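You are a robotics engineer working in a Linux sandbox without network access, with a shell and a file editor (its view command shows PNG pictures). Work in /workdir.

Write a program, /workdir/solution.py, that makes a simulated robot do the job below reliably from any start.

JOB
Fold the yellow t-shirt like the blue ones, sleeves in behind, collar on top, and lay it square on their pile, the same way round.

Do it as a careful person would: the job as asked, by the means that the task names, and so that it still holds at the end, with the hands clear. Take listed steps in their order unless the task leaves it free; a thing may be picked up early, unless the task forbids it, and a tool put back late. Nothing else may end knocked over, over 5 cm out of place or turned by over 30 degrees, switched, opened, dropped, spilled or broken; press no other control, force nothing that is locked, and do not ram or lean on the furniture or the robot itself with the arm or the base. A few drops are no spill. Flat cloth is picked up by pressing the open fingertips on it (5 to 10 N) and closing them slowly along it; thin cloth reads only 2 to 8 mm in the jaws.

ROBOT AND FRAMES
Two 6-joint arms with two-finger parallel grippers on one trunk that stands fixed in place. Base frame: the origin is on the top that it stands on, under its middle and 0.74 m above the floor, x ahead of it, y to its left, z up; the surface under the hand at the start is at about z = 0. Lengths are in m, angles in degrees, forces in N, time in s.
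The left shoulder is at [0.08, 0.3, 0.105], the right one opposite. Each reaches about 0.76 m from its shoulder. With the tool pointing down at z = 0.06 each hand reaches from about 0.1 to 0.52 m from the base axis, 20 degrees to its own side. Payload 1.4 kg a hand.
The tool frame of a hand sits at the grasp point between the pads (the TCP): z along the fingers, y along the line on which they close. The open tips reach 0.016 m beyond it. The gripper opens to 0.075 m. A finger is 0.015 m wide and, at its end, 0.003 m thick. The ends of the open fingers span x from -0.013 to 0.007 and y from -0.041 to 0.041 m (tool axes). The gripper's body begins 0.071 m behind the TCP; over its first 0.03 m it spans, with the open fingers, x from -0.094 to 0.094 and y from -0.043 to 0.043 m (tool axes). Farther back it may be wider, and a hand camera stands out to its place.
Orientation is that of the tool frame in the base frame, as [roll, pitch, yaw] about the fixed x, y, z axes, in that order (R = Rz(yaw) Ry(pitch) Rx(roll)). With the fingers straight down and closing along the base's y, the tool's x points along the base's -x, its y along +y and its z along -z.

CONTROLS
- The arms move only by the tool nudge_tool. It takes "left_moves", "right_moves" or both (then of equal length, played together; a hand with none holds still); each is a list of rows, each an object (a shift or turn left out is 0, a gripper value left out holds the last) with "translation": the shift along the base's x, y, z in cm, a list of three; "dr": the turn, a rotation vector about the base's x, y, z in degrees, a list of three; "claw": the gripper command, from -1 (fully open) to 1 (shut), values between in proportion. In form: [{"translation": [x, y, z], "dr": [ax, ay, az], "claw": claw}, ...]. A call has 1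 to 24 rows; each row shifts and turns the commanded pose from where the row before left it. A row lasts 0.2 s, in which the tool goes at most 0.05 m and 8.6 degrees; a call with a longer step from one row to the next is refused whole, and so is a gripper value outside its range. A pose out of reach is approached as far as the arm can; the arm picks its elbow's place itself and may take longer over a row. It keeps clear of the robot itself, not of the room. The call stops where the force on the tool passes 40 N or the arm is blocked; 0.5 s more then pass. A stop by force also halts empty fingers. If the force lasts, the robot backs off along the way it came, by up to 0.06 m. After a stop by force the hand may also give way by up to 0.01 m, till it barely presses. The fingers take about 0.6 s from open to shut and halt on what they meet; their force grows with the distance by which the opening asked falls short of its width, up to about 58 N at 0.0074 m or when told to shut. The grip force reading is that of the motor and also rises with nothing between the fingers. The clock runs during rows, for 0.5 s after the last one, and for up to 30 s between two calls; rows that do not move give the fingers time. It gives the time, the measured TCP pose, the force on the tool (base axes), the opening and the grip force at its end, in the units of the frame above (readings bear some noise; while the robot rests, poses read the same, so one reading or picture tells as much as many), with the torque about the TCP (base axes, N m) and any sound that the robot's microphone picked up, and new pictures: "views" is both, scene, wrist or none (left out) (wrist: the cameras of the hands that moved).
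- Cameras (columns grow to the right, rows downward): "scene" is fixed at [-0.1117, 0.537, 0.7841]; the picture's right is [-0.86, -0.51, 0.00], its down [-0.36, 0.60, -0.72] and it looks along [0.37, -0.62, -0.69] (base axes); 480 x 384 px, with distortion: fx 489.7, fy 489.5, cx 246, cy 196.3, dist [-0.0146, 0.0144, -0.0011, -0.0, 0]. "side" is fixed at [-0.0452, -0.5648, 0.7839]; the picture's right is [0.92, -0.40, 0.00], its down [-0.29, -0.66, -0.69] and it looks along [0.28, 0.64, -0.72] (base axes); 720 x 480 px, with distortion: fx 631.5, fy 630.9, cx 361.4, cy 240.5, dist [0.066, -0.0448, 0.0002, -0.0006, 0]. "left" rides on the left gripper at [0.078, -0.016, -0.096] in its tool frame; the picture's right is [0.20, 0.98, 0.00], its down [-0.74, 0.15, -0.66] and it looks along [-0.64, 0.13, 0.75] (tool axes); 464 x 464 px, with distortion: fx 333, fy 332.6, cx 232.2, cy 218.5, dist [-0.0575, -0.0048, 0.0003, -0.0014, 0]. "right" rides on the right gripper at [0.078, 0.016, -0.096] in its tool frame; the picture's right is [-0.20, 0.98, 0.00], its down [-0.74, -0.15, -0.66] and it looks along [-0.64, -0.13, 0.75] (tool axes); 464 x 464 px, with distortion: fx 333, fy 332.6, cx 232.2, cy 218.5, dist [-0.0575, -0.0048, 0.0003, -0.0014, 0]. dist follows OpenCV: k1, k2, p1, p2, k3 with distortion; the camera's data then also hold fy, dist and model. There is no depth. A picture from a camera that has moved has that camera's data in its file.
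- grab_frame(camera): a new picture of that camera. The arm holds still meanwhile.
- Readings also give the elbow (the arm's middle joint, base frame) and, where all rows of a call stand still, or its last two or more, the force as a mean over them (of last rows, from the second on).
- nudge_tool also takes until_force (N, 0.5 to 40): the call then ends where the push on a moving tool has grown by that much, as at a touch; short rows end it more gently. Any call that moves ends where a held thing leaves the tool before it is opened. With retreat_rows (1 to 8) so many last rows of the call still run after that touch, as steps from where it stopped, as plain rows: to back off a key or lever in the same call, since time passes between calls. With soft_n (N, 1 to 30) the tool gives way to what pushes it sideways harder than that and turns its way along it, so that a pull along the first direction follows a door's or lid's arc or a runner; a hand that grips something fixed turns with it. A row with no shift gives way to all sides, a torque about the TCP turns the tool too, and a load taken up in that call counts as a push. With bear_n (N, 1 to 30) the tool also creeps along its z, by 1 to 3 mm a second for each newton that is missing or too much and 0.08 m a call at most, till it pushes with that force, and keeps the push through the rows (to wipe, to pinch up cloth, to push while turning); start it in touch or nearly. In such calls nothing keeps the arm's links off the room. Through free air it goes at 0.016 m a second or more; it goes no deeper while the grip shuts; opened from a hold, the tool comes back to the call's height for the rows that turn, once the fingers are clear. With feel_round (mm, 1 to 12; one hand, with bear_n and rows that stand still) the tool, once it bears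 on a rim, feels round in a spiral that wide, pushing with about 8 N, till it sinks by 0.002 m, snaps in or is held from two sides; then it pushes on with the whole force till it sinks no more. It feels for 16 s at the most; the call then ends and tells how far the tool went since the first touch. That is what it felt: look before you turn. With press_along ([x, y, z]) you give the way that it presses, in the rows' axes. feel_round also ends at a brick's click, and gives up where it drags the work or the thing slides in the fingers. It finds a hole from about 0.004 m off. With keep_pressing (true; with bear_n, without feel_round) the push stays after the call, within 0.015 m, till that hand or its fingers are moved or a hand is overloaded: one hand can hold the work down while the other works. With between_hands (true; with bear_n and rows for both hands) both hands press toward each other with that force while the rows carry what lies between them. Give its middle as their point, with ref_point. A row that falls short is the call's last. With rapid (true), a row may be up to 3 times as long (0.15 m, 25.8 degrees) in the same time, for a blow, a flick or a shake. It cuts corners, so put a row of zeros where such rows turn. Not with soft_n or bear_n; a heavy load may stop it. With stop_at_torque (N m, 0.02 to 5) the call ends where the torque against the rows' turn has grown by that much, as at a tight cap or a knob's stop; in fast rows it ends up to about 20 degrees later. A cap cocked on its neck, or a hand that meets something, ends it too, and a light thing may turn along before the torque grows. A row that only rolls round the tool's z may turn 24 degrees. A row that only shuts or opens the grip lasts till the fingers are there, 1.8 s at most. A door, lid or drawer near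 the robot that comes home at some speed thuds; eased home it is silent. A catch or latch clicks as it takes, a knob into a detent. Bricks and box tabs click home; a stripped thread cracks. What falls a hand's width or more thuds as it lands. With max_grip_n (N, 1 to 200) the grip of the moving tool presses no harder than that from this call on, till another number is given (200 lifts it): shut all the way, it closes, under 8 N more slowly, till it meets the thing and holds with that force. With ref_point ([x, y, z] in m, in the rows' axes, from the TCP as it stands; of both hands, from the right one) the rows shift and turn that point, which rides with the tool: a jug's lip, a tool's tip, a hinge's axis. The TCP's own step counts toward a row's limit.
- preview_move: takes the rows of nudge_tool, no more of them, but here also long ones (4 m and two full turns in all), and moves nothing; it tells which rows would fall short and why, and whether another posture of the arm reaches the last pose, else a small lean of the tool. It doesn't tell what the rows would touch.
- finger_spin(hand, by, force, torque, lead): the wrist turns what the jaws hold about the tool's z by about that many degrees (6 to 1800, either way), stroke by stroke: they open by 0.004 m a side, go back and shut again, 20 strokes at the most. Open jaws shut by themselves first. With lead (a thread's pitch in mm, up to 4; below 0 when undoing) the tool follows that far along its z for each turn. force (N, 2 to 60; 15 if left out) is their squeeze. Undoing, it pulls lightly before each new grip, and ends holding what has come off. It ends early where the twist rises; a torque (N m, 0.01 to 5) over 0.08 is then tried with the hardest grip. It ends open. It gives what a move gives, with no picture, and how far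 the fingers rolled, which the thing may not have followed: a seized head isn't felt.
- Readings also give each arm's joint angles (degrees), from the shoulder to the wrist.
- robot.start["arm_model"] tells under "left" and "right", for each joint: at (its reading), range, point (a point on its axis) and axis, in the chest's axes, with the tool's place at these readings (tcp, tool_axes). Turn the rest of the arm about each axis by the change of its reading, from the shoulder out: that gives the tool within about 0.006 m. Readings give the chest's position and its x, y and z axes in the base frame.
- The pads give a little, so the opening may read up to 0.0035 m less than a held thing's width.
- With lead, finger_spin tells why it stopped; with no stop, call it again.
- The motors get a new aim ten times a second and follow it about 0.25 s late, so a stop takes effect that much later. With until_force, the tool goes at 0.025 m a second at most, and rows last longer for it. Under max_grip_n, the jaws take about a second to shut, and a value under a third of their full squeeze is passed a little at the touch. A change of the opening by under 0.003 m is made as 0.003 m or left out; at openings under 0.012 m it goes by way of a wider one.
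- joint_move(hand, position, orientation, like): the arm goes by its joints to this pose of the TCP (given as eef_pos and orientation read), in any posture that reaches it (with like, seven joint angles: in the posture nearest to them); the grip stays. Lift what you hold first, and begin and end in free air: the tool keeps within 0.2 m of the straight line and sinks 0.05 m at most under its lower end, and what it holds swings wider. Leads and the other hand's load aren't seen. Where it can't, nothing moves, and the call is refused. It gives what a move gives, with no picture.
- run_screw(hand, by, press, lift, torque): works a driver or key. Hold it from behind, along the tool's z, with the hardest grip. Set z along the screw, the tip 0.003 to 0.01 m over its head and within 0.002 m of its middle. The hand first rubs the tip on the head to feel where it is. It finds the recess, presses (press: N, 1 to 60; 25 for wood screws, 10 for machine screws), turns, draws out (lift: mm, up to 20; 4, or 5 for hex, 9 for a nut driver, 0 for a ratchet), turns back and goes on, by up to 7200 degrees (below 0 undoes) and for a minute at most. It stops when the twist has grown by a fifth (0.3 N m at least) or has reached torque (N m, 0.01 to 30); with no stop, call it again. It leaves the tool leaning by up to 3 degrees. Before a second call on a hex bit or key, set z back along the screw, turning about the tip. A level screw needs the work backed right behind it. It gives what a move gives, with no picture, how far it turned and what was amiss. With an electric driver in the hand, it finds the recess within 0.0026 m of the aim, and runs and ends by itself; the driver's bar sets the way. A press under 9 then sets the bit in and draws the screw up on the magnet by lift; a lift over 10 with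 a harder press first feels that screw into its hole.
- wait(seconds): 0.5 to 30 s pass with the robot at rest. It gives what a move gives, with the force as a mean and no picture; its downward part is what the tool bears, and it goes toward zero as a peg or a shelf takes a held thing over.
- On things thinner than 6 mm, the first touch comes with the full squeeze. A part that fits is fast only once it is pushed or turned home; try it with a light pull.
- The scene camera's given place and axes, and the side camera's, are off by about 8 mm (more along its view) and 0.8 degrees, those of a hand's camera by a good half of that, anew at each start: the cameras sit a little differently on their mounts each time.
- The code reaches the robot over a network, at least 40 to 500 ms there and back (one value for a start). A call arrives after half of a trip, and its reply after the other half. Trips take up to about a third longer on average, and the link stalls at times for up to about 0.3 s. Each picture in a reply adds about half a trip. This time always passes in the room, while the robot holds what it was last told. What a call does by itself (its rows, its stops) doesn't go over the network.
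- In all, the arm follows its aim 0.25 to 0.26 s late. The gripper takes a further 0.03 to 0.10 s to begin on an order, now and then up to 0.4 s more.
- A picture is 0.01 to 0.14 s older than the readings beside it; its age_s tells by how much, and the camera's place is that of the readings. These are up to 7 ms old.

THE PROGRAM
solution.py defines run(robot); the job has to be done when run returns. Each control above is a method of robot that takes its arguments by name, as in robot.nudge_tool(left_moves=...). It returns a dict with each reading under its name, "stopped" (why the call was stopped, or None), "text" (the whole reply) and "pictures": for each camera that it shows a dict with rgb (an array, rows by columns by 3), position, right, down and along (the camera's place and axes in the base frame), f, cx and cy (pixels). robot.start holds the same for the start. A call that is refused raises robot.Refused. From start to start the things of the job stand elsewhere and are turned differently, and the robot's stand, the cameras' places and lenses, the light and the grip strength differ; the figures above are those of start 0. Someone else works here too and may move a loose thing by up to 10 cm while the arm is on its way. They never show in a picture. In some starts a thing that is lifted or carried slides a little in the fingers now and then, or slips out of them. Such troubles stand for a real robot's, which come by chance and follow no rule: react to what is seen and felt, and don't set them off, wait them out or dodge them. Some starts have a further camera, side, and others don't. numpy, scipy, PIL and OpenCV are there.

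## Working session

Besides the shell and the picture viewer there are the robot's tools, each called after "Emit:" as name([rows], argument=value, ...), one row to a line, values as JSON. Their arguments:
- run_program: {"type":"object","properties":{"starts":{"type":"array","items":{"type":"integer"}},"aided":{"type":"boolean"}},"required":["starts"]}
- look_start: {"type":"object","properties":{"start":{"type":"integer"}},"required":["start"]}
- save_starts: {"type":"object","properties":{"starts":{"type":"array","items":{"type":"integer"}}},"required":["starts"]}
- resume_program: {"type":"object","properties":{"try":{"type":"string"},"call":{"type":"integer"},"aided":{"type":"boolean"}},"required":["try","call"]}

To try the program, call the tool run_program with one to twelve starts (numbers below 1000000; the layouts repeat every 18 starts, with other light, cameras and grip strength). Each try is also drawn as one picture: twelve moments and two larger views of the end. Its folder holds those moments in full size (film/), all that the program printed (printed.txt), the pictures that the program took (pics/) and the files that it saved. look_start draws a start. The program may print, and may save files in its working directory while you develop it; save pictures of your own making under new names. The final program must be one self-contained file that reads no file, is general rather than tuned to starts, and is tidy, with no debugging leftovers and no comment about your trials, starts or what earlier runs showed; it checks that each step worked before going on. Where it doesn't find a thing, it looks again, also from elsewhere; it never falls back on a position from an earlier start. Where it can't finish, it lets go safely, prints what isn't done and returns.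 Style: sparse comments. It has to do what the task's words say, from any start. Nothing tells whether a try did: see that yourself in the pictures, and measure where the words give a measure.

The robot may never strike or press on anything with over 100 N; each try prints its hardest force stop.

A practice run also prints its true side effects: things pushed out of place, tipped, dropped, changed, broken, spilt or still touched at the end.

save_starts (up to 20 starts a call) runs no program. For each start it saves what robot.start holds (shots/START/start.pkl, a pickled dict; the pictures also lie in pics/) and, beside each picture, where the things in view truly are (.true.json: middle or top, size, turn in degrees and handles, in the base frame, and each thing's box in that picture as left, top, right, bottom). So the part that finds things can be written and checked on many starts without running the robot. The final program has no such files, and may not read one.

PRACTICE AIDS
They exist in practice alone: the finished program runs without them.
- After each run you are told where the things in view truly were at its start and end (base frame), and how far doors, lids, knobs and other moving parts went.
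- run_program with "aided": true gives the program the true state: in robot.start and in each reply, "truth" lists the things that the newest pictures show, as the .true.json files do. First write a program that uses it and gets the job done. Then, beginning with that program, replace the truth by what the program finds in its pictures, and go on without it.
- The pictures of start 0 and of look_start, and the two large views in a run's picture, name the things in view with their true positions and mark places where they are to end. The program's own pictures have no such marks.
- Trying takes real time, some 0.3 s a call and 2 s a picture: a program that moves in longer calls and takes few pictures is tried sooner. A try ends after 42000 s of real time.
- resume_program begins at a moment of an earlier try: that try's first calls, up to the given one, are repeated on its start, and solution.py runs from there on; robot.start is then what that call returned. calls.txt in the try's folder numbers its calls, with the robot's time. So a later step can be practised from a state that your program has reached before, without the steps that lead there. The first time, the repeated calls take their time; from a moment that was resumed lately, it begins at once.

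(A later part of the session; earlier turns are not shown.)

```bash
cd /workdir && cat src/e_shirt.py src/f_room.py
```

```text
# The t-shirt. Its own coordinates run across from the middle and up from the hem.

HALF = np.array([(.143, 0), (.143, .215), (.185, .205), (.228, .285), (.125, .348), (.048, .383), (0, .372)])
OUTLINE = symmetric(HALF)
BODY = np.delete(OUTLINE, [2, 3, 9, 10], 0)
CENTRE = np.array([0, .19])
HEM_CORNER, CUFF, PRINT = HALF[0], HALF[3], np.array([0, .232])
POINTS = {(name, s): (HALF[i] * (s, 1), unit(inward) * (s, 1)) for s in (1, -1) for name, i, inward in (
    ('hem', 0, (-1, 1)), ('cuff', 3, (-7, -2)), ('shoulder', 4, (-1, -2)), ('neck', 5, (0, -1)))}
EDGES = [((('hem', s), ('cuff', s)), heading(-.25) * (s, 1)) for s in (1, -1)] + [((('hem', 1), ('hem', -1)), np.array([0, -1.]))]
SHEET = np.array([.33, 0])


def rim(mask):
    contours = cv2.findContours(mask.astype(np.uint8), cv2.RETR_EXTERNAL, cv2.CHAIN_APPROX_NONE)[0]
    return ORIGIN + CELL * max(contours, key=len)[:, 0, ::-1]


def mirrored(p, on, normal):
    return p - 2 * ((p - on) @ normal) * normal


IN_SHIRT, IN_BODY = (depth_in(fill(polygon - CENTRE + SHEET)) for polygon in (OUTLINE, BODY))
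STITCHES = np.vstack([along(OUTLINE, .03), OUTLINE]) - CENTRE
BULKS = GRID[::20, ::20][IN_SHIRT[::20, ::20] > 0] - SHEET
SURE = np.where(lookup(IN_BODY, STITCHES + SHEET) > -.015, 1, .5)


def cover(p, normal, offset):
    """How far inside the cloth from the other side of a fold a point of the t-shirt lies."""
    p = p - CENTRE
    return lookup(IN_SHIRT, p - 2 * (p @ normal - offset) * normal + SHEET)


def exposure(p, normal, offset):
    return .02 if abs((p - CENTRE) @ normal - offset) < .03 else -cover(p, normal, offset)


class Shape:
    """What the cameras show of the t-shirt from above, and how each point of its rim could be pinched."""

    def __init__(self, rig, views, lift=.005, droop=.003):
        to_pile = rig.pile.outside(GRID)
        self.views, self.height = views, lift + Pile.HEIGHT * (1 - to_pile / droop).clip(0, 1)
        maps = [Colours(v, self.height) for v in views]
        self.seen = sum(m.seen for m in maps)
        votes = sum((m.yellow > .22) & m.seen for m in maps)
        against = sum((m.yellow <= .22) & (m.light > 3.1) & m.seen for m in maps)
        mask = (votes > 0) & (against <= self.seen // 4) & morph(rig.table | (to_pile < 0), cv2.MORPH_DILATE, .1)
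        mask = largest(morph(morph(mask, cv2.MORPH_OPEN, .002), cv2.MORPH_CLOSE, .004))
        reds = [morph((m.red > .5) & (m.light > 2.8) & m.seen, cv2.MORPH_OPEN, .002) for m in maps]
        # The print may lie at the cloth's edge, where it would leave a gap in the yellow.
        patch = morph(np.any(reds, 0), cv2.MORPH_DILATE, .02) & morph(mask, cv2.MORPH_CLOSE, .05)
        self.mask = ndimage.binary_fill_holes(mask | patch)
        self.points, self.depth = GRID[self.mask], depth_in(self.mask)
        self.area = len(self.points) * CELL ** 2
        self.hidden = (self.seen == 0) & (self.depth > -.01)
        reds = [GRID[red & (self.depth > .004)] for red in reds]
        reds = [red.mean(0) for red in reds if len(red) > max(25, .6 * max(map(len, reds)))]
        self.print = np.mean(reds, 0) if reds else None
        blue = (sum((m.blue > 0) & m.seen for m in maps) > .3 * self.seen) & (to_pile > .02)
        self.printed = bool(reds) or morph(blue & (self.depth > .01), cv2.MORPH_OPEN, .002).sum() > 15
        plain = [m.seen & (self.depth > .012) & (m.yellow > .22) for m in maps]
        shading = sum(abs(blur(m.light, 1.5, k) - blur(m.light, 6, k)) * k for m, k in zip(maps, plain))
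        self.wrinkles = shading.sum() / (np.sum(plain) + 1)
        if self.area:
            self.rim, self.middle = rim(self.mask), self.points.mean(0)
            soft = blur(self.mask, 10)
            self.bluntness = lookup(soft, self.rim)
            self.inward = unit(lookup(np.stack(np.gradient(soft), -1), self.rim))
            self.risk, self.deeper = .1 * rig.hazard(self.rim, self.inward), 0.

    def seams(self):
        """For each view, the thin dark lines on top of the cloth."""
        for view in self.views:
            m = Colours(view, self.height + .008)
            cloth = m.seen & (m.yellow > .22) & (self.depth > .002)
            yield ((blur(m.light, 1.8, cloth) - m.light) * cloth).clip(-.02, .02)

    def shun(self, places):
        for p in places:
            self.risk += .03 * (dist(self.rim, p) < .025)

    def grasp(self, cost, bias=0.):
        """The pinch at the point of the rim that costs least."""
        i = (cost + self.risk).argmin()
        inward = unit(self.inward[i] + bias)
        return Grasp(self.rim[i] + self.deeper * inward, inward)

    def grasp_tip(self, near, out, within=.04, bias=0.):
        """The pinch near a place at the point that stands out farthest in a direction."""
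        return self.grasp(2 * hinge(dist(self.rim, near) - within) - (self.rim - near) @ out, bias)

    def grasp_pair(self, frame, apart, deeper=0.):
        """Two pinches side by side on the edge on which the frame stands, the left one first."""
        u, v = frame.own(self.points).T
        return [Grasp(frame((x, v[abs(u - x) < .008].min(initial=.03) + self.deeper + deeper)), frame.v)
                for x in np.array([-.5, .5]) * (apart - .5 * self.deeper)]


class Lie:
    """The t-shirt's outline, shrunk by wrinkles and with at most one fold, fitted to a shape."""

    def __init__(self, shape, anchors=()):
        self.shape, rng = shape, np.random.default_rng(0)
        self.edge = shape.rim[np.linspace(0, len(shape.rim) - 1, 56).astype(int)]
        self.anchors = list(anchors) + [(PRINT, shape.print)] * (shape.print is not None)
        turns = np.radians(range(0, 360, 12))
        X = np.array([(0, 0, a, b, d, .97, .97) for a, b, d in product(turns, turns, (0, .03, .06, .09, .12, .16))]
                     + [(0, 0, a, 0, .3, s, s) for a in turns for s in (.88, .97)])
        seeds = []
        for x in X[np.argsort(self.misfit(X, .03))[:600]]:
            if all(abs(wrap(x[2] - x[3] - s[2] + s[3])) > .4 or abs(x[4] - s[4]) > .05 for s in seeds):
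                seeds.append(x)
        X = np.array(seeds[:24])
        for spread in .88 ** np.arange(28):
            trials = X[:, None] + spread * rng.normal(size=(len(X), 60, 7)) * (.012, .012, .12, .15, .018, .025, .025)
            trials[:, 0] = X
            trials[..., 3:5] *= np.where(trials[..., 4:5] < 0, -1, 1)
            cost = self.misfit(trials, .015 + .015 * spread)
            X = trials[np.arange(len(X)), cost.argmin(1)][np.argsort(cost.min(1))[:max(4, int(34 * spread))]]
        self.error = self.misfit(X[0], .015)
        self.origin, self.turn, self.normal, self.offset, self.size = (a[0] for a in self.unpack(X[0]))
        self.flap = ((BULKS * self.size) @ self.normal > self.offset).mean()
        self.unfolded = self.flap < .12
        self.offset = .3 if self.unfolded else self.offset
        self.known = self.error < .012 + .5 * np.clip(shape.area - .06, 0, .009) and shape.area > .056
        v = heading(self.turn + np.pi / 2)
        self.frame = upright(self.origin - v * CENTRE[1] * self.size[1], v)

    def unpack(self, X):
        X = X[..., None, :]
        normal, offset, turn, size = heading(X[..., 3]), X[..., 4], X[..., 2] - X[..., 3], X[..., 5:]
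        beyond = dot(BULKS, normal) - offset
        alone = 1 - .5 * (lookup(IN_SHIRT, BULKS - 2 * beyond[..., None] * normal + SHEET) > 0)
        middle = ((BULKS - 2 * hinge(beyond)[..., None] * normal) * alone[..., None]).sum(-2) / alone.sum(-1)[..., None]
        return self.shape.middle + X[..., :2] - rotated(middle[..., None, :], turn), turn, normal, offset, size

    def misfit(self, X, scale):
        origin, turn, normal, offset, size = self.unpack(X)

        def laid(p):
            p = p * size
            return origin + rotated(p - 2 * hinge(dot(p, normal) - offset)[..., None] * normal, turn)

        def loss(e):
            return np.log1p((e / scale) ** 2).mean(-1)

        p = rotated(self.edge - origin, -turn)
        room = offset - dot(p, normal)
        both = p / size + SHEET, (p + 2 * room[..., None] * normal) / size + SHEET
        shirt, body = (np.minimum(room, np.maximum(*(lookup(f, q) for q in both))) for f in (IN_SHIRT, IN_BODY))
        total = loss(np.maximum(hinge(-shirt) + .5 * hinge(shirt), body)) + loss(.11 * (size[..., 0, :] - 1))
        total += loss(hinge(-lookup(self.shape.depth, laid(STITCHES))) * SURE)
        if self.anchors:
            own, places = np.moveaxis(self.anchors, 1, 0)
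            total += .15 * np.minimum(*(loss(hinge(dist(laid(own * (s, 1) - CENTRE), places) - .03)) for s in (1, -1)))
        return scale * np.sqrt(total)

    def place(self, p):
        p = (p - CENTRE) * self.size
        return self.origin + rotated(p - 2 * hinge(p @ self.normal - self.offset)[..., None] * self.normal, self.turn)

    def lack(self, name):
        """Under 1 if the cloth reaches nearly as far out at a hem corner or cuff as it would lying flat."""
        place = self.origin + self.frame.direction(POINTS[name][0] - CENTRE)
        return -lookup(self.shape.depth, place) / {'hem': .03, 'cuff': .055}[name[0]]

    def roughness(self):
        """Under 1 if the t-shirt lies flat enough to be folded."""
        return max(self.error / .0085, self.flap / .07, self.shape.wrinkles / .038, (.118 - self.shape.area) / .009,
                   (1 - self.size.min()) / .06, *map(self.lack, product(('hem', 'cuff'), (1, -1))))

    def face(self):
        """1 if the main part lies front up, -1 if front down, 0 if that can't be told."""
        beyond = (PRINT - CENTRE) @ self.normal - self.offset
        if abs(beyond) < .03 or not self.shape.printed and cover(PRINT, self.normal, self.offset) > -.015:
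            return 0
        return (1 if self.shape.printed else -1) * (1 if beyond < 0 else -1)

    def grasp(self, name, trust=None):
        """A grasp at a named point, the point of the t-shirt that it holds and the doubt of that; None if not free."""
        own, inward = POINTS[name]
        place = self.place(own)
        grasp = self.shape.grasp_tip(place, unit(place - self.place(own + .01 * inward)))
        off, held = dist(grasp.edge, place), own + BITE * inward
        if off > (.095 if trust else .06) or exposure(own + .015 * inward, self.normal, self.offset) < .01:
            return None
        slip = rotated(grasp.held - self.place(held), -self.turn)
        if (held - CENTRE) @ self.normal > self.offset:
            slip = mirrored(slip, 0, self.normal)
        slip = slip - inward * min(slip @ inward, 0)
        return grasp, held + (trust or (.9 if self.unfolded else .5)) * slip, (300 if self.unfolded else 100) * hinge(off - .015)


class Box:
    """The rectangle that folded cloth fills, with a frame on the middle of the edge opposite the collar."""

    def __init__(self, shape, way):
        self.shape = shape
        self.middle, self.way, self.size = fit_box(shape.points, way)
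        self.frame = upright(self.middle - self.way * self.size[1] / 2, self.way)
        self.filled = shape.area / self.size.prod()
        self.jut = (abs(upright(self.middle, self.way).own(shape.rim)) - self.size / 2).max()
        u, v = self.frame.own(shape.points).T
        rows = [u[abs(v - y) < .005] for y in np.arange(.025, self.size[1] - .045, .01)]
        self.sides = np.array([(-row.min(initial=0), row.max(initial=0)) for row in rows] or [(0, 0)])
        self.crooked = np.ptp(self.sides, axis=0).max()

    def roughness(self, size):
        """Under 1 if the cloth fills a rectangle of about this size with nothing sticking out."""
        return max(*abs(self.size - size) / .024, (1 - self.filled) / .11, self.jut / .015)

    def unevenness(self):
        """Under 1 if the cloth lies in a straight strip with both its sides folded in."""
        return max(abs(self.size[0] - .15) / .028, abs(self.size[1] - STRIP) / .038, self.crooked / .034)

    def collar_fault(self):
        """Under 1 if the seam of a smooth collar shows in the middle of the far end."""
        u, v, r = (g.reshape(-1, 1) for g in np.meshgrid(
            np.arange(-.05, .051, .002), self.size[1] - np.arange(.025, .09, .002), (.046, .052, .058)))
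        arcs = np.array([self.frame((u + r * np.sin(a), v + r - r * np.cos(a))) for a in np.linspace(-1.15, 1.15, 25)])
        scores = np.max([lookup(lines, arcs).mean(0) for lines in self.shape.seams()], 0)
        log('COLLAR %.4f u %.3f' % (scores.max(), u[scores.argmax(), 0]))
        return max(1 + (.016 - scores.max()) / .006, abs(u[scores.argmax(), 0]) / .022)


# Choosing where on the table to work.

FOLD, STRIP, LAP, HOLDS = .084, .37, .017, .28
PACKET = np.array([.172, .189])
# Half the strip's width at the hem and at the collar, for the side folded first and for the other one.
CREASES = (.087, .084), (.086, .08)
SITES = np.stack(np.meshgrid(np.arange(.14, .58, .015), np.arange(-.39, .4, .015), indexing='ij'), -1)


def lay_frames():
    """Every way to lay a held edge down: its middle, its direction from right to left, and the way the cloth trails."""
    x, y, a, s = (g.ravel() for g in np.meshgrid(np.arange(.06, .6, .02), np.arange(-.44, .45, .02),
                                                 np.radians(np.arange(-30, 211, 10)), (1, -1)))
    return Frame(np.c_[x, y], heading(a), s[:, None] * across(heading(a)))


def best_frames(frames, cost, within):
    """The cheapest frames, each clearly apart from those before it."""
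    limit, cost = cost.min() + within, cost.copy()
    for _ in range(5):
        i = cost.argmin()
        if cost[i] < limit:
            yield i
        cost[dist(frames.origin, frames.origin[i]) + .25 * dist(frames.v, frames.v[i]) < .08] = np.inf


def lattice(width, first, last):
    return list(product(np.linspace(-.5, .5, 5) * width, np.linspace(first, last, 7)))


def swing(start, end):
    """How far the line from the right hand to the left one turns without the arms crossing."""
    return wrap(angle(end) - np.pi / 2) - wrap(angle(start) - np.pi / 2)


def laying_turns(grasps, frame):
    """How far the hands swing round each other in a lay, and for each the jaws' last direction and their turn."""
    two = len(grasps) == 2
    turn = swing(grasps['left'].held - grasps['right'].held, frame.u) if two else 0
    jaws = {h: unit(frame.direction((-.7 * SIDE[h] * two, 1))) for h in grasps}
    return turn, jaws, {h: turn + wrap(angle(jaws[h]) - angle(g.inward) - turn, np.pi) for h, g in grasps.items()}


def laying_cost(frames, grasps, span, length):
    turn, jaws, twists = laying_turns(grasps, frames)
    ends = {h: frames((SIDE[h] * span / 2, 0)) for h in grasps}
    starts = {h: p + (length + .02) * frames.v for h, p in ends.items()}
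    cost = sum(holding_cost(tuple(grasps), [ends[h] - t * jaws[h] for h in grasps], jaws.values()) for t in (0, .04)) / 2
    for h, g in grasps.items():
        r = dist(starts[h], foot(h)[:2])
        cost += (hinge(r - .58) / .03) ** 2 + (hinge(.24 - r) / .03) ** 2 + (hinge(.07 - starts[h][:, 0]) / .03) ** 2
        cost += .3 * wrist_turn(h, g.held, g.inward, ends[h], twists[h])
    hanging = np.array([frames((t * span, length + .02)) for t in np.linspace(-.6, .6, 7)])
    cost += (hinge(.045 - np.minimum(dist(hanging, 0) - POLE[0, 3], gap_to_bases(at(hanging)) + .02).min(0)) / .008) ** 2
    return cost + (crossing_cost(*starts.values()) + .3 * turn ** 2 if len(grasps) == 2 else 0)


def centred(place, v):
    return upright(place - CENTRE[1] * v, v)


def side_edge(shirt, s):
    """The frame on the middle of a side that has been folded in, looking inward."""
    return upright(shirt((s * FOLD, .18)), -s * shirt.u)


class Slide:
    """Drawing the t-shirt along the table by a side that has been folded in."""
    WAYS = list(product((.04, .08, .12, .16), (-.5, 0, .5), (-2, 0, 2)))

    def __init__(self, shirt, s, drag, aside, turn):
        self.s, self.shift, self.turn = s, drag * shirt.direction((s, aside)), drag * turn
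        self.goal = centred(shirt(CENTRE) + self.shift, rotated(shirt.v, self.turn))
        self.effort = 18 + drag * (80 + 60 * abs(aside) + 20 * abs(turn))


class Halving:
    """Folding a strip's collar over onto its hem, after towing the strip along the table by one of its ends."""
    SHIFTS = .035 * np.arange(-7, 6)

    def __init__(self, strip, length, shift):
        self.shift, self.line = shift, length / 2 + LAP
        self.towed = strip if shift < 0 else upright(strip((0, length)), -strip.v)
        self.collar = upright(strip((0, length + shift)), -strip.v)
        self.packet = upright(self.collar((0, self.line + .013)), -strip.v)


class Room:
    """How well each place suits the folding, given the table, what lies on it and the arms' reach."""

    def __init__(self, rig):
        self.pile, self.hazard = rig.pile, rig.hazard
        self.unfit = blur(600 * hinge(.01 - depth_in(rig.table)) + 25 * rig.ground(GRID, .015) / Pile.HEIGHT
                          + 40 * (TO_STAND < 0) + 150 * rig.clutter, 4)
        berth, landing = self.pile.berth(PACKET[1]), {}
        for s in (1, -1):
            keys = {h: [key(at(berth((-s * SIDE[h] * PAIR / 2, v)), z), berth.v, SIDE_BY_SIDE[kind])
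                        for v, z, kind in ((.2, .24, RELEASE), (.095, .14, LOOSE), (.015, .06, RELEASE))] for h in HANDS}
            landing[s] = .4 * solve(rig, keys, close=True)[2]
        self.landing = {s: min(cost - min(landing.values()), 100) for s, cost in landing.items()}
        log('LANDING', np.round(list(landing.values())))
        ways = heading(np.arange(24) * np.pi / 12)[:, None, None] + 0 * SITES
        sites, self.ahead = centred(SITES, ways), {}
        for side in (0, 1, -1):
            cost = self.next_cost(sites, side)
            self.ahead[side] = {s: (cost + self.side_holding_cost(sites, s)).clip(0, 400) for s in (1, -1) if s != side}
        cost = np.minimum(*self.folding_costs(sites))
        cost = ndimage.gaussian_filter(cost.clip(0, cost.min() + 120), (.45, .8, .8), mode=('wrap', 'nearest', 'nearest'))
        self.sites, self.costs = (part[cost < cost.min() + 70] for part in (sites, cost))

    def avoid(self, shirt):
        self.costs += 20 * (dist(self.sites(CENTRE), shirt(CENTRE)) + .2 * dist(self.sites.v, shirt.v) < .06)

    def floor(self, frame, points):
        return np.mean([lookup(self.unfit, frame(p)) for p in points], 0)

    def crowding(self, p, room):
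        return np.clip((room - self.pile.outside(p)) / .001, 0, 40)

    def unevenness(self, shirt):
        return sum(weight * self.floor(shirt, points) for weight, points in (
            (1, along(OUTLINE, .08)), (1, OUTLINE[[0, 3, -1, -4]]), (3, lattice(.24, .02, .35))))

    def folding_costs(self, shirt):
        """How hard it is to fold a t-shirt that lies in this frame and to bring it to the pile, for either side first."""
        return [self.unevenness(shirt) + self.side_cost(shirt, s) + self.rest_cost(shirt, -s) for s in (1, -1)]

    def side_cost(self, shirt, s):
        ends = [POINTS[name, s][0] - (s * .012, 0) for name in ('hem', 'cuff')]
        places, folded = [shirt(p) for p in ends], [shirt((2 * s * FOLD - u, v)) for u, v in ends]
        cost = sum(np.minimum(self.crowding(p, .06), 15 + hinge(self.pile.outside(p) + .035) / .001)
                   + 25 * self.hazard(p + .012 * s * shirt.u, -s * shirt.u) ** 2 for p in places)
        cost = cost + .8 * self.floor(shirt, lattice(.2, -.03, .4))
        return cost + easiest((places, [shirt.u] * 2), (folded, [shirt.u] * 2))

    def next_cost(self, shirt, side):
        """Cost of folding in the second side (for 0: of folding in half) without a slide, and of all that follows."""
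        if side:
            return self.side_cost(shirt, side) + self.rest_cost(shirt, 0)
        cost = np.min([self.halving_cost(Halving(shirt, STRIP, shift)) for shift in Halving.SHIFTS], 0)
        return cost + .5 * self.floor(shirt, lattice(.2, -.03, .4))

    def rest_cost(self, shirt, side):
        return np.min([self.next_cost(shirt, side)] + [cost for cost, _ in self.slides(shirt, side)], 0)

    def slides(self, shirt, side):
        """The slides that may come before the next fold, each with the cost of it and of all that follows."""
        for s, table in self.ahead[side].items():
            holding = self.side_holding_cost(shirt, s)
            for how in (Slide(shirt, s, *way) for way in Slide.WAYS):
                yield holding + how.effort + tabled(table, SITES, how.goal(CENTRE), how.goal.v), how

    def side_holding_cost(self, shirt, s):
        places = [side_edge(shirt, s)((u, .01)) for u in (-HOLDS / 2, HOLDS / 2)]
        return easiest((places, [shirt.u] * 2)) + sum(self.crowding(p, .06) + 30 * self.hazard(p, -s * shirt.u) ** 2 for p in places)

    def pair_costs(self, end, *stations):
        """Costs of holding an end at places along the strip, with the left hand on the left and on the right."""
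        cost = sum(self.crowding(end((u, v)), .045 if v else .055) for u in (-.07, .07) for v, _ in stations)
        return [cost + sum(weight * pair_cost(end((0, v + .012)), s * end.v) for v, weight in stations) for s in (1, -1)]

    def towing_costs(self, how):
        return self.pair_costs(how.towed, (0, 1), (-abs(how.shift), .3))

    def doubling_costs(self, how):
        return self.pair_costs(how.collar, (0, 1), (how.line, .1), (2 * how.line - .025, .4))

    def carrying_costs(self, packet):
        turns = {s: angle(s * self.pile.way) - angle(s * packet.v) for s in (1, -1)}
        return [cost + self.landing[s] + 2 * turn ** 2 + (hinge(abs(turn) - 2.3) / .13) ** 2
                for (s, turn), cost in zip(turns.items(), self.pair_costs(packet, (0, 1)))]

    def halving_cost(self, how):
        cost = np.minimum(*self.doubling_costs(how)) + np.minimum(*self.carrying_costs(how.packet))
        if how.shift:
            cost = cost + 10 + 10 * (how.shift > 0) + 20 * abs(how.shift) + np.minimum(*self.towing_costs(how))
        return cost + 3 * self.floor(how.packet, lattice(.2, 0, .2))
```

```bash
cd /workdir && cat src/b_plan.py && cat dev/common.py dev/x8.py dev/devlog.py && python3 dev/ops.py 025 360 361 362 363 364 366 367 369 370 371 372 374
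```

```text
# Motion planning. A move is a list of key poses for both hands, solved together in joint space.

PARKED = np.array([-25, -35, 100, 60, 90, 0.])
MARGIN = .011
# Weights on the fingertips' place, on the jaws' being level, on their direction and on the fingers' lean; then a pinch's mark.
LOOSE, RELEASE, PINCH = range(3)
APART = np.array([(200, 2, 2, 1, 0), (1e3, 15, 4, 2, 0), (1e3, 50, 4, 2, 1)])
SIDE_BY_SIDE = np.array([(300, 2, 3, 2, 0), (1e3, 1, 9, 3, 0), (1e3, 50, 8, 3, 1)])
PAIR = .126


def key(tip=None, jaws=None, weights=APART[LOOSE], lean=-UP, floor=-1., give=1e3):
    """Fingertip place, closing direction and finger direction wanted of a hand, with their weights."""
    weights = weights * (tip is not None) * (1, 1, jaws is not None, 1, 1)
    return np.r_[UP if tip is None else tip, (1, 0) if jaws is None else unit(jaws), unit(lean), weights, floor, 1 / give]


def idle():
    return key(floor=.14, give=25)


def hinge(x):
    return np.maximum(x, 0)


def leaning(R):
    return np.arccos(np.clip(-R[..., 2, 2], -1, 1))


def aimed(p, R, k):
    """The fingertips' place; a twisted pinch catches the cloth to one side of it."""
    y, jaws = R[..., :2, 1], k[..., 3:5]
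    return p + R @ TIP + at(.014 * (k[..., 12] * dot(y, jaws) * dot(y, across(jaws)))[..., None] * across(jaws))


def aligned(R, k):
    return dot(R[..., :2, 1], k[..., 3:5])


def facing(h, q, keys):
    """The keys, with the sign of the weight on the jaws' direction telling which way round the postures have them."""
    keys = keys.copy()
    keys[:, 10] *= 1 if keys[:, 10] @ aligned(forward(h, q)[1], keys) >= 0 else -1
    return keys


def aim_errors(q, R, k):
    y = R[..., 1]
    turned = np.stack([k[..., 9] * y[..., 2], k[..., 10] * dot(y[..., :2], across(k[..., 3:5])),
                       k[..., 12] * 30 * hinge(leaning(R) - .42), hinge(50 - q[..., 2]) / 10], -1)
    return np.concatenate([turned, k[..., 11:12] * (R[..., 2] - k[..., 5:8]), hinge(8 - slack(q))], -1)


def arm_errors(h, q, k, ground):
    p, R, joints = forward(h, q)
    tip, bulk, radii = aimed(p, R, k), balls(h, p, R, joints)[..., 4:ARM + 3, :], RADII[4:ARM + 3]
    low, way = ground(bulk[..., :2], radii + .01) + radii + .016 - bulk[..., 2], np.sign(k[..., 10])
    errors = [k[..., 8:9] * (tip - k[..., :3]), aim_errors(q, R, k), 200 * hinge(k[..., 13:14] - tip[..., 2:]),
              (q - PARKED) * k[..., 14:], 300 * hinge(low), 25 * hinge(.4 * abs(way) - way * aligned(R, k))[..., None],
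              300 * hinge(.04 - dot(joints[..., 3, :] - foot(h), unit(joints[..., 0, :] - foot(h))))[..., None]]
    return np.concatenate(errors, -1)


def own_gaps(rig, Q):
    """The robot's gaps to itself: the lesser of the true ones and of those that it reckons from its readings."""
    a, b = map(body, HANDS, np.split(np.array([Q, Q - rig.offsets()]), 2, -1))
    a[0] += rig.shift('left')
    b[0] += rig.shift('right')
    soft = [MARGIN + (gaps_to_arm(*pair) - .028) / 4 for pair in ((a, b), (b, a))]
    return np.concatenate([gaps_to_body(a), gaps_to_body(b), gaps_between(a, b), *soft], -1).min(0)


def clearance(rig, Q):
    return min(own_gaps(rig, Q).min(), slack(np.reshape([Q, Q - rig.offsets()], (-1, 6))).min() / 200)


def refine(rig, Q, keys, ends=(None, None), stride=35, wider=0., stations=(0,)):
    """Levenberg-Marquardt on all key poses at once. Q is keys by 12 joint angles; gaps are also kept at stations between."""
    n = len(Q)
    steps = np.diff(np.eye(n + 2), axis=0)[(ends[0] is None):n + 1 - (ends[1] is None)] / stride
    pads = [np.zeros(12) if e is None else e for e in ends]
    blend = np.vstack([((1 - t) * np.eye(n) + t * np.eye(n, k=1))[:n - (t > 0)] for t in stations])
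    keys = {h: np.vstack([facing(h, q, keys[h])] + [key()] * (len(blend) - n)) for h, q in zip(HANDS, np.split(Q, 2, 1))}

    def errors(Q):
        arms = [arm_errors(h, q, keys[h], rig.ground) for h, q in zip(HANDS, np.split(Q, 2, -1))]
        return np.concatenate([*arms, 400 * hinge(rig.margin + wider - own_gaps(rig, Q))], -1)

    def jerks(Q):
        return steps @ np.vstack([pads[0], Q, pads[1]])

    def total(Q):
        return (errors(blend @ Q) ** 2).sum() + (jerks(Q) ** 2).sum()

    smooth = np.kron(steps[:, 1:-1].T @ steps[:, 1:-1], np.eye(12))
    cost, damping = total(Q), .01
    for _ in range(25):
        e = errors(blend @ Q + np.vstack([np.zeros(12), .02 * np.eye(12)])[:, None])
        J = (e[1:] - e[0]).transpose(1, 0, 2) / .02
        blocks = np.tensordot(blend[:, :, None] * blend[:, None], J @ J.transpose(0, 2, 1), (0, 0))
        H = smooth + blocks.transpose(0, 2, 1, 3).reshape(12 * n, -1)
        slope = (blend.T @ np.einsum('nij,nj->ni', J, e[0]) + steps[:, 1:-1].T @ jerks(Q)).ravel()
        for _ in range(7):
            trial = Q - np.linalg.solve(H + damping * np.eye(12 * n), slope).reshape(n, 12)
            gain = cost - total(trial)
            if gain > 0:
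                Q, cost, damping = trial, cost - gain, damping / 4
                break
            damping *= 5
        if gain < .002 * cost and damping < .01 or gain <= 0:
            break
    return Q, cost


def tool_axes(jaws, tilt, lean=0., towards=None):
    """Fingers down and closing along the azimuth `jaws`, tilted about that line, then leant towards a heading."""
    y = at(heading(jaws))
    z = np.sin(tilt)[..., None] * np.cross(y, UP) - np.cos(tilt)[..., None] * UP
    R = np.stack([np.cross(y, z), np.broadcast_to(y, z.shape), z], -1)
    return R if towards is None else Rot.from_rotvec(lean[:, None] * np.cross(towards, UP)).as_matrix() @ R


def guesses(h, keys, twist):
    """Rough joint paths for one hand, one for each way round of the jaws."""
    keys = [np.r_[k[:3], heading(angle(k[3:5]) + twist), k[5:]] for k in keys]
    turn, tilt, lean = np.radians(list(product(range(-90, 91, 30), range(-50, 81, 10), range(0, 81, 16)))).T
    found = []
    for flip in (0, np.pi):
        path, total = [], 0
        for k in keys:
            if not k[8]:
                path.append(PARKED)
                continue
            out = unit(at(k[:2] - foot(h)[:2]))
            R = tool_axes((angle(k[3:5]) if k[10] else angle(out) + np.pi / 2) + flip + turn, tilt, lean, out)
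            q = inverse(h, k[:3] - R @ TIP, R)
            step = abs(q - path[-1]) if path else 35 * turn[:, None]
            cost = (aim_errors(q, R, k) ** 2).sum(-1) + ((step / 35) ** 2 + (hinge(step - 60) / 4) ** 2).sum(-1)
            path.append(q[cost.argmin()])
            total += cost.min()
        found.append((total, np.clip(path, LOW, HIGH)))
    return [path for total, path in found if total < min(f[0] for f in found) + 60]


def solve(rig, keys, fine=(), close=False):
    """Postures for the keys of one hand or both, and those keys, with one more halfway to each that `fine` lists."""
    n = len(next(iter(keys.values())))
    for ks in keys.values():
        for a, b in zip(ks, ks[1:]):
            b[3:5] *= 1 if a[3:5] @ b[3:5] >= 0 else -1
    stride = 15 if close else 30
    starts = [np.hstack(pair) for twist in (0, .5, -.5) for pair in product(
        *(guesses(h, keys[h], twist) if h in keys else [np.tile(PARKED, (n, 1))] for h in HANDS))]
    keys = {h: np.array(keys.get(h, [idle()] * n)) for h in HANDS}
    found = sorted((refine(rig, Q, keys, stride=stride) for Q in starts), key=lambda f: f[1])[:4]
    if len(fine):
        keys = {h: halved(k, fine) for h, k in keys.items()}
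        found = [refine(rig, halved(Q, fine), keys, stride=.7 * stride) for Q, _ in found]
        if tightness(rig, min(found, key=lambda f: f[1])[0]):
            found += [refine(rig, Q, keys, stride=.7 * stride, stations=(0, 1 / 3, 2 / 3)) for Q, _ in found if tightness(rig, Q)]
    Q, cost = min(found, key=lambda f: f[1] + 4e4 * tightness(rig, f[0]))
    return Q, keys, cost


def tightness(rig, Q):
    return hinge(.004 - clearance(rig, between(Q)))


def halved(rows, fine):
    return np.insert(rows, fine, (rows[fine - 1] + rows[fine]) / 2, 0)


def between(Q):
    return np.linspace(Q, Q[np.r_[1:len(Q), -1]], 6, endpoint=False)


def tips(Q):
    poses = [forward(h, Q[..., 6 * i:6 * i + 6]) for i, h in enumerate(HANDS)]
    return np.stack([p + R @ TIP for p, R, _ in poses], -2)


def transit(rig, start, end):
    """A clear joint path between two postures in free air."""
    n = int(abs(end - start).max() / 14) + 3
    t = np.linspace(0, 1, n + 2)[1:-1, None]
    heights = np.minimum(tips(start)[:, 2], tips(end)[:, 2])
    keys = {h: np.array([key(floor=min(z, .14))] * n) for h, z in zip(HANDS, heights)}
    found = []
    for detours in ((0, 0), (.5, .5), (.8, 0), (0, .8)):
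        bulge = np.repeat(detours, 6) * np.sin(np.pi * t)
        Q = (start + (end - start) * t) * (1 - bulge) + np.tile(PARKED, 2) * bulge
        Q, cost = refine(rig, Q, keys, (start, end), 20, .007)
        lack = hinge(min(.007, clearance(rig, np.array([start, end]))) - clearance(rig, between(np.vstack([start, Q, end]))))
        found.append((cost + 4e4 * lack, Q))
        if lack < .001:
            break
    return np.vstack([min(found, key=lambda f: f[0])[1], end])


def reach_table():
    """How awkward a level pinch is, by distance from the arm's foot and by the jaws' angle to that line."""
    r, jaws, tilt = np.meshgrid(np.arange(0, 1, .01), np.radians(np.arange(0, 181, 10)),
                                np.radians(np.arange(-28, 37, 4)), indexing='ij')
    cost = 99.
    for turn, flip in product((0, -.3, .3, -.6, .6), (0, np.pi)):
        R = tool_axes(jaws + turn + flip, tilt)
        q = inverse('left', at(foot('left')[:2] + r[..., None] * (1, 0)) - R @ TIP, R)
        awkward = (tilt / .65) ** 2 + 4 * turn ** 2 + hinge(8 - slack(q).min(-1)) / 2
        awkward[:26] += (hinge(MARGIN - gaps_to_body(body('left', q[:26])).min(-1)) / .006) ** 2
        cost = np.minimum(cost, awkward.min(-1))
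    r = r[..., 0]
    return cost + (hinge(.2 - r) / .06) ** 2 + (hinge(r - .57) / .025) ** 2


REACH = reach_table()


def reach_cost(h, p, jaws=None):
    out = p - foot(h)[:2]
    turn = 90 + 0 * p[..., 0] if jaws is None else np.degrees(angle(jaws) - angle(out)) % 180
    cost = REACH[np.round(dist(out, 0) * 100).astype(int).clip(0, 99), np.round(turn / 10).astype(int)]
    cramped = hinge(.165 - dist(p, 0)) / .018, hinge(.08 - p[..., 0]) / .025, hinge(.065 - gap_to_bases(at(p))) / .01
    return cost + sum(c ** 2 for c in cramped)


def crossing_cost(left, right):
    """Grows as the arms, reaching for these two places, come in each other's way."""
    def gap(p, a, b):
        return dist(p, a + (b - a) * np.clip(dot(p - a, b - a) / (dot(b - a, b - a) + 1e-9), 0, 1)[..., None])

    a, b = foot('left')[:2], foot('right')[:2]
    cost = 50 * ((angle(left - a) < angle(right - a)) & (angle(right - b) > angle(left - b)))
    for p, arm in ((left, (b, right)), (right, (a, left))):
        apart = gap(p, *arm)
        cost = cost + np.maximum(hinge(np.clip(.75 * dist(left, right), .08, .16) - apart) / .015,
                                 hinge(.126 + .44 * hinge(dist(*arm) - .43) - apart) / .036) ** 2
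    return cost


def holding_cost(hands, places, jaws):
    """Cost of holding one or two places with these hands."""
    cost = sum(reach_cost(*part) for part in zip(hands, places, jaws))
    return cost + (crossing_cost(*(places[hands.index(h)] for h in HANDS)) if len(hands) == 2 else 0)


def choices(count):
    return [HANDS, HANDS[::-1]] if count == 2 else [(h,) for h in HANDS]


def easiest(*stations):
    """Least cost of taking the same hands through stations of (places, jaws)."""
    return np.minimum(*(sum(holding_cost(hands, *s) for s in stations) for hands in choices(len(stations[0][0]))))


def wrist_turn(h, start, jaws, end, turn):
    """Cost of the wrist's roll for turning the jaws by an angle on the way between two places."""
    bearings = [angle(p - foot(h)[:2]) for p in (start, end)]
    first, roll = wrap(angle(jaws) - bearings[0] + np.pi / 2, np.pi), turn - wrap(bearings[1] - bearings[0])
    most = np.min([np.maximum(abs(first + a), abs(first + a + roll)) for a in (-np.pi, 0, np.pi)], 0)
    return (hinge(most - 1.8) / .1) ** 2


PAIR_PLACES = np.stack(np.meshgrid(np.arange(.08, .63, .02), np.arange(-.44, .45, .02), indexing='ij'), -1)


@lru_cache
def pair_table():
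    """How awkward two pinches side by side are, by the way that the pair faces and by its middle."""
    twist, tilt, flip = np.radians(list(product(range(-36, 37, 12), (-42, -30, -20, -10, 0, 10, 20, 30, 42), (0, 180)))).T
    ranks, table = np.unique(np.geomspace(1, 3000, 60).astype(int)) - 1, np.full((24, *PAIR_PLACES.shape[:2]), 99.)
    for i in range(10):
        way = heading(np.radians(15 * i))
        k, R = key(UP, way, SIDE_BY_SIDE[PINCH] * (1, 1, .5, 1, 1)), tool_axes(angle(way) + twist + flip, tilt)
        poses = {h: at(s * PAIR / 2 * across(way)) - aimed(0, R, k) for h, s in SIDE.items()}
        a, b = (balls(h, poses[h], R, np.zeros((len(R), 5, 3)))[:, :ARM] for h in HANDS)
        m, n = np.nonzero([gaps(one, RADII[:ARM], b, RADII[:ARM]).min(-1) > MARGIN - .002 for one in a])
        for j, row in enumerate(at(PAIR_PLACES)[:, :, None]):
            costs, bodies, axes = [], [], np.broadcast_to(R, (len(row), *R.shape))
            for h in HANDS:
                q = inverse(h, row + poses[h], R)
                cost, parts = (aim_errors(q, axes, k) ** 2).sum(-1) + hinge(36 - q[..., 2]) ** 2, body(h, q)
                cost[cost < 99] += (hinge(MARGIN - gaps_to_body(parts[cost < 99]).min(-1)) / .002) ** 2
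                costs.append(cost)
                bodies.append(parts)
            cost = costs[0][:, m] + costs[1][:, n]
            live = np.nonzero(cost.min(1) < 99)[0][:, None]
            best = np.argsort(cost[live[:, 0]])[:, ranks]
            gap = gaps_between(bodies[0][live, m[best]], bodies[1][live, n[best]]).min(-1)
            table[i, j, live[:, 0]] = (cost[live, best] + (hinge(MARGIN - gap) / .002) ** 2).min(-1).clip(0, 99)
        table[-i] = table[i, :, ::-1]
    return table


def tabled(table, places, p, way):
    """Reads off a table of costs by 24 directions and a grid of places."""
    cell = (p - places[0, 0]) / (places[1, 1] - places[0, 0])
    index = np.array(np.broadcast_arrays(np.degrees(angle(way)) % 360 / 15, cell[..., 0], cell[..., 1]))
    costs = ndimage.map_coordinates(np.vstack([table, table[:1]]), index.reshape(3, -1), order=1, cval=table.max())
    return costs.reshape(index.shape[1:])


def pair_cost(middle, way):
    """Cost of holding side by side, with the left hand on the left as seen along `way`."""
    return tabled(pair_table(), PAIR_PLACES, middle, way)


def report(job, box, *more):
    pile = job.rig.pile
    log('PACKET', pile.frame.own(box.middle), box.size, 'turn %.0f filled %.2f jut %.3f crooked %.3f wrinkles %.0f' % (np.degrees(wrap(angle(box.way) - angle(pile.way))), box.filled, box.jut, box.crooked, 1000 * job.shape.wrinkles),
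        'rough %.2f' % box.roughness(PACKET), *more, 'print', job.shape.print is not None and box.frame.own(job.shape.print))


def note(job, views, shape):
    job.count = getattr(job, 'count', -1) + 1
    t = true_shirt(job.rig)
    log('NOTE', job.count, 'views', len(views), 'hidden', shape.hidden.sum(), 'cpu %.0f' % time.process_time(), t and (t['lies_open'], t['top_z']))
    dump('step%d' % job.count, job.rig, views, anchors=job.anchors, released=job.released, centre=shape.middle, clutter=np.packbits(job.rig.clutter), all=job.rig.reply.get('truth'),
         grasps=job.grasps and {h: (g.edge, g.inward) for h, g in job.grasps.items()})


def restored(robot, run, n, height=None):
    def views_of(d):
        V = []
        for x in d['views']:
            v = View.__new__(View); v.__dict__.update(x); v.rgb = cv2.imdecode(x['rgb'], 1); v.open = np.unpackbits(x['open'])[:v.rgb[..., 0].size].reshape(v.rgb.shape[:2]); V.append(v)
        return V
    folder = '/workdir/runs/%s_start%d/' % (run, START)
    d = pickle.load(open(folder + 'step%d.pkl' % n, 'rb'))
    job = Job(Spy(robot)); rig = job.rig; V = views_of(d)
    log('resumed off by', abs(rig.commanded - d['commanded']).max())
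    rig.errors, rig.commanded = d['errors'], d['commanded']
    rig.table, rig.clutter = (np.unpackbits(d[k])[:GRID[..., 0].size].reshape(GRID.shape[:2]) > 0 for k in ('table', 'clutter'))
    rig.pile = Pile.__new__(Pile); rig.pile.middle, rig.pile.way = d['pile'][:2]; rig.pile.frame = upright(*d['pile'][:2])
    rig.marks = [np.concatenate(part) for part in zip(*map(landmarks, V[:2] + views_of(pickle.load(open(folder + 'step0.pkl', 'rb')))[:4]))]
    job.room, job.released, job.anchors = Room(rig), d['released'], d['anchors']
    job.shape = Shape(rig, V, height); job.place = job.shape.middle
    note(job, V, job.shape)
    return job


def guarded(f, *a):
    try:
        f(*a)
        print('done')
    except (Unfinished, Untidy) as why:
        print(why)
    except Exception:
        import traceback
        log(traceback.format_exc())
        print(traceback.format_exc()[-300:])


CAP = 150 * 60


def timed(perform):
    def call(job, *a, **kw):
        if time.time() - T0 > CAP + 1800 * getattr(job, 'folding', 0):
            raise Unfinished('time')
        return perform(job, *a, **kw)
    return call


def marked(f, value):
    def call(job, *a):
        job.folding = value
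        return f(job, *a)
    return call


def again(f):
    def call(job):
        f(job)
        log('ON PILE OK')
        print('neat at', job.moves)
        if time.time() - T0 < CAP - 3000 and 'f_start' not in os.getcwd():
            raise Untidy('practice')
    return call


Job.perform, Job.fold_in_half, Job.spread = timed(Job.perform), marked(Job.fold_in_half, 1), marked(Job.spread, 0)
Job.inspect = again(Job.inspect)


def run(robot):
    guarded(Job(Spy(robot)).work)


import os, pickle, time
LOG = open('log.txt', 'w', buffering=1)
START = int(os.getcwd().split('start')[-1].split('_')[0]) if 'start' in os.getcwd() else 0
np.set_printoptions(suppress=True, linewidth=190, precision=3)
T0 = time.time()


def log(*a):
    print(*a, file=LOG)


def true_shirt(rig):
    return next((t for t in rig.reply.get('truth', []) if 'yellow' in t['name']), None)


def dump(name, rig, views, **more):
    vs = [dict(v.__dict__, rgb=cv2.imencode('.png', v.rgb)[1], open=np.packbits(v.open)) for v in views]
    pickle.dump(dict(views=vs, truth=true_shirt(rig), errors=rig.errors, table=np.packbits(rig.table), commanded=rig.commanded,
                     pile=rig.pile and (rig.pile.middle, rig.pile.way), **more), open(name + '.pkl', 'wb'))


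class Spy:
    def __init__(s, robot):
        s.robot, s.start, s.Refused = robot, robot.start, robot.Refused

    def __getattr__(s, name):
        def call(**kw):
            t = time.time()
            if name == 'nudge_tool' and kw.get('views') == 'none' and any(r['claw'] > -.5 for h in HANDS for r in kw.get(h + '_moves', [])[-1:]) and 'f_start' not in os.getcwd():
                kw['views'] = 'both'
            r = getattr(s.robot, name)(**kw)
            if name == 'preview_move' and 'every' not in r['text']:
                log('  PREVIEW', r['text'][:230])
            if name == 'joint_move':
                log('  JOINT MOVE', np.array(kw['position']), r[kw['hand'] + '_eef_pos'], r['clock'])
            if name == 'nudge_tool':
                log('  %4.0f +%3.0fs t=%.1f n=%d' % (t - T0, time.time() - t, r['clock'], len(kw.get('left_moves') or kw.get('right_moves'))),
                    *['%s %s F%s op %.4f %.0f' % (h[0], np.array(r[h + '_eef_pos']), np.round(r[h + '_wrist_force']).astype(int), r[h + '_opening'], r[h + '_grip_force']) for h in HANDS],
                    r['stopped'] or '', *[l[:200] for l in r['text'].split('\n') if 'reach' in l or 'sound' in l])
            return r
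        return call
== 360 L0 0: a027 r10.? |1: a046 r8.0? TIPS2 |2: a062 r6.6? SIDE PAIR2 |3: a073 r6.1^ SIDE |4: a100 r1.9 PULLh PULLs SIDE |5: a107 r1.5 PULLs |6: a105 r1.4 PULLs |7: a110 r1.0 fc156/156 FOLD |8: FOLD |9: FOLD |10: B0.52 no2 |11: B0.29 MISSED TOW no2 |12: B0.35 TOW no2 |13: B0.41 HALF |14: B4.60 P15/195 r0.90 CARRY fold fold fold no2 |15: P232/197 r2.48 mis2.48 X |16: a044 r8.2^ MISSED |17: a039 r8.7^ MIDDLE |18: a034 r9.2? TIPS |19: a037 r9.0? TIPS2 |20: a076 r4.9^ PAIR
== 361 L1 0: a026 r10.? |1: a044 r8.2? TIPS |2: a051 r7.4? TIPS2 |3: a070 r5.3? SIDE |4: a109 r1.0 PULLh |5: a116 r0.7 fc102/107 FOLD |6: FOLD |7: FOLD |8: B0.29 TOW |9: B0.43 no26 |10: B0.34 no82 |11: B0.64 no99 |12: B0.41 HALF no2 |13: B4.95 P145/182 r1.11 CARRY fold fold fold no2 |14: P206/181 r1.43 mis2.28 X |15: a037 r8.9^ |16: a035 r9.2? TIPS |17: a053 r7.1? TIPS2
== 362 L2 0: a028 r10.? |1: a044 r8.2? TIPS |2: a050 r8.1? TIPS2 |3: a082 r4.2? SIDE |4: a084 r3.9? SIDE |5: a108 r1.0^ SIDE |6: a110 r0.9 fc109/112 FOLD |7: FOLD |8: B0.15 TOW |9: B0.23 HALF |10: B4.80 P157/187 r0.66 CARRY fold MISSED |11: P157/184 r0.64 CARRY fold |12: P165/19 r0.84 mis0.84 NEAT
== 363 L3 0: a025 r10.? |1: a045 r8.1? TIPS |2: a052 r7.3? TIPS2 |3: a068 r5.5? SIDE |4: a112 r1.2 PULLh |5: a106 r1.9 PULLh PULLs PULLh SIDE |6: a109 r1.4 PULLh |7: a105 r1.4 PULLs |8: a113 r1.1 PULLh SIDE no1 |9: a112 r0.9 fc150/202 FOLD |10: FOLD |11: FOLD |12: B0.32 TOW |13: B0.35 no6 |14: B0.43 MISSED HALF |15: B0.47 MISSED HALF |16: B0.49 MISSED HALF |17: B0.52 MISSED HALF |18: B0.50 TOW |19: X |20: a052 r7.3? |21: a048 r7.7? TIPS2 |22: a046 r7.9?
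== 364 L4 0: a026 r10.? |1: a044 r8.2? TIPS2 |2: a065 r5.8? SIDE PAIR2 |3: a064 r7.6? SIDE PAIR2 no11 |4: a106 r1.3^ SIDE |5: a092 r2.8 SIDE no1 |6: a108 r1.4^ SIDE |7: a105 r1.4 PULLs |8: a115 r0.6 fc113/113 FOLD |9: FOLD |10: B1.03 X |11: a044 r8.2? MISSED |12: a044 r8.1? |13: a050 r7.5? TIPS2 |14: a068 r5.9? SIDE |15: a112 r0.7 fc94/94 FOLD |16: FOLD |17: FOLD |18: B0.71 HALF |19: B4.69 P136/192 r1.51 CARRY fold |20: P185/186 r0.81 mis1.07 X |21: a036 r9.1^
== 366 L6 0: a027 r10.? |1: a041 r8.5? TIPS |2: a046 r8.0? TIPS2 |3: a069 r7.0? SIDE |4: a109 r2.2 PULLs |5: a111 r1.9 PULLs |6: a114 r1.9 PULLs |7: a114 r1.3 PULLs |8: a116 r0.9 fc110/111 FOLD |9: FOLD |10: FOLD |11: B0.38 no32 |12: B0.45 no8 |13: B0.47 TOW no2 |14: B0.36 HALF |15: B4.53 P146/198 r1.07 CARRY fold |16: P209/19 r1.55 mis1.76 X |17: a043 r8.3^ MIDDLE |18: a040 r8.6^ TIPS |19: a059 r6.5^ TIPS2 |20: a073 r5.7? SIDE
== 367 L7 0: a026 r10.? |1: a052 r7.7? TIPS2 |2: a066 r5.8? SIDE |3: a113 r0.7 fc111/111 FOLD |4: FOLD |5: B0.31 no46 |6: B0.38 TOW no4 |7: B0.60 no24 |8: B0.58 HALF |9: B4.75 P156/19 r0.67 CARRY fold |10: P205/176 r1.38 mis2.13 X |11: a036 r9.1^ MISSED |12: a033 r9.4^ |13: a050 r7.5? TIPS |14: a047 r7.8^ TIPS2 |15: a054 r7.8^ |16: a047 r7.8? TIPS2 |17: a077 r5.3? SIDE |18: a092 r2.8^ PAIR2 |19: a080 r4.6? SIDE |20: a101 r2.0^ PAIR2 |21: a057 r6.7? SIDE no1
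== 369 L9 0: a025 r10.? |1: a041 r8.5? TIPS |2: a045 r8.0? TIPS2 |3: a069 r5.9? SIDE |4: a107 r1.7 PULLs |5: a109 r1.0 fc70/56 FOLD |6: FOLD |7: B0.49 TOW |8: B0.62 MISSED HALF |9: B0.69 MISSED HALF |10: B0.63 MISSED HALF |11: B0.66 MISSED HALF |12: B0.60 MISSED HALF |13: B0.68 MISSED HALF |14: X |15: a054 r7.1? |16: a035 r9.2? TIPS |17: a038 r8.8? TIPS |18: a044 r8.2? TIPS2 |19: a076 r6.1^ SIDE no1 |20: a088 r3.7^ SIDE no7 |21: a096 r2.4^ PAIR2 |22: a081 r4.4? SIDE |23: a063 r7.7 |24: a049 r7.6? TIPS |25: a035 r9.1? TIPS2
== 370 L10 0: a025 r10.? |1: a043 r8.3? TIPS2 |2: a068 r6.3? SIDE |3: a107 r1.2 PULLh |4: a115 r0.6 fc56/56 FOLD |5: FOLD |6: B0.34 TOW |7: B0.27 HALF |8: B5.36 P151/166 r0.94 CARRY fold MISSED |9: P153/166 r0.98 CARRY fold |10: P171/197 r0.50 mis0.92 NEAT  |11: a035 r9.2^ |12: a042 r8.4^ TIPS |13: a047 r7.8? TIPS2 |14: a079 r6.5? SIDE |15: a086 r5.5? SIDE |16: a086 r5.0? PAIR2 |17: a100 r2.2^ SIDE PAIR2 no6 |18: a069 r5.4? SIDE |19: a113 r0.6 fc70/70 FOLD |20: FOLD |21: B0.81 MISSED TOW |22: B0.82 TOW |23: B0.79 HALF |24: B4.71 P143/191 r1.20 CARRY fold |25: P203/202 r1.28 mis1.48 X |26: a042 r8.4^
== 371 L11 0: a028 r10.? |1: a046 r8.0? TIPS2 no1 |2: a059 r7.7? PAIR |3: a046 r8.0? TIPS2 |4: a080 r6.0? SIDE |5: a105 r1.3 PULLs |6: a114 r0.6 fc110/110 FOLD |7: FOLD |8: B0.40 MISSED HALF |9: B0.34 MISSED HALF |10: B0.35 MISSED HALF |11: B0.59 HALF |12: B4.89 P156/184 r0.94 CARRY fold |13: P185/183 r0.92 mis0.92 NEAT
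== 372 L12 0: a027 r10.? |1: a045 r8.0? TIPS2 |2: a070 r6.1? SIDE PAIR |3: a062 r7.7? SIDE |4: a089 r3.5^ SIDE |5: a076 r4.6 PAIR2 |6: a081 r4.4? SIDE |7: a097 r2.8 SIDE |8: a102 r2.5 PULLs |9: a097 r2.3 PULLs |10: a103 r1.7 PULLs PULLh SIDE PAIR2 |11: a056 r7.4? |12: a056 r6.9? TIPS2 |13: a078 r6.3^ SIDE |14: a092 r2.8 SIDE |15: a085 r3.6 SIDE PAIR2 no6 |16: a075 r5.3? SIDE |17: a089 r3.2? |18: a053 r7.2^ TIPS2 |19: a063 r6.1? SIDE |20: a083 r5.3^ SIDE
== 374 L14 0: a026 r10.? |1: a042 r8.4? TIPS |2: a045 r8.1? TIPS2 |3: a075 r6.6? SIDE |4: a109 r0.9^ SIDE |5: a104 r1.5 PULLs |6: a112 r0.8 fc93/93 FOLD |7: FOLD |8: B0.47 MISSED HALF |9: B0.45 MISSED HALF |10: B0.40 MISSED TOW |11: B0.37 HALF |12: B5.33 P144/168 r1.16 CARRY fold |13: P176/178 r1.06 mis1.49 X |14: a034 r9.2^ |15: a036 r9.1? TIPS |16: a042 r8.4? TIPS2 |17: a073 r6.1? SIDE |18: a082 r5.8? SIDE |19: a086 r5.2? PAIR2 |20: a058 r6.6? SIDE |21: a110 r0.9^ SIDE |22: a106 r1.4 PULLs |23: a113 r0.9 fc81/81 FOLD
```

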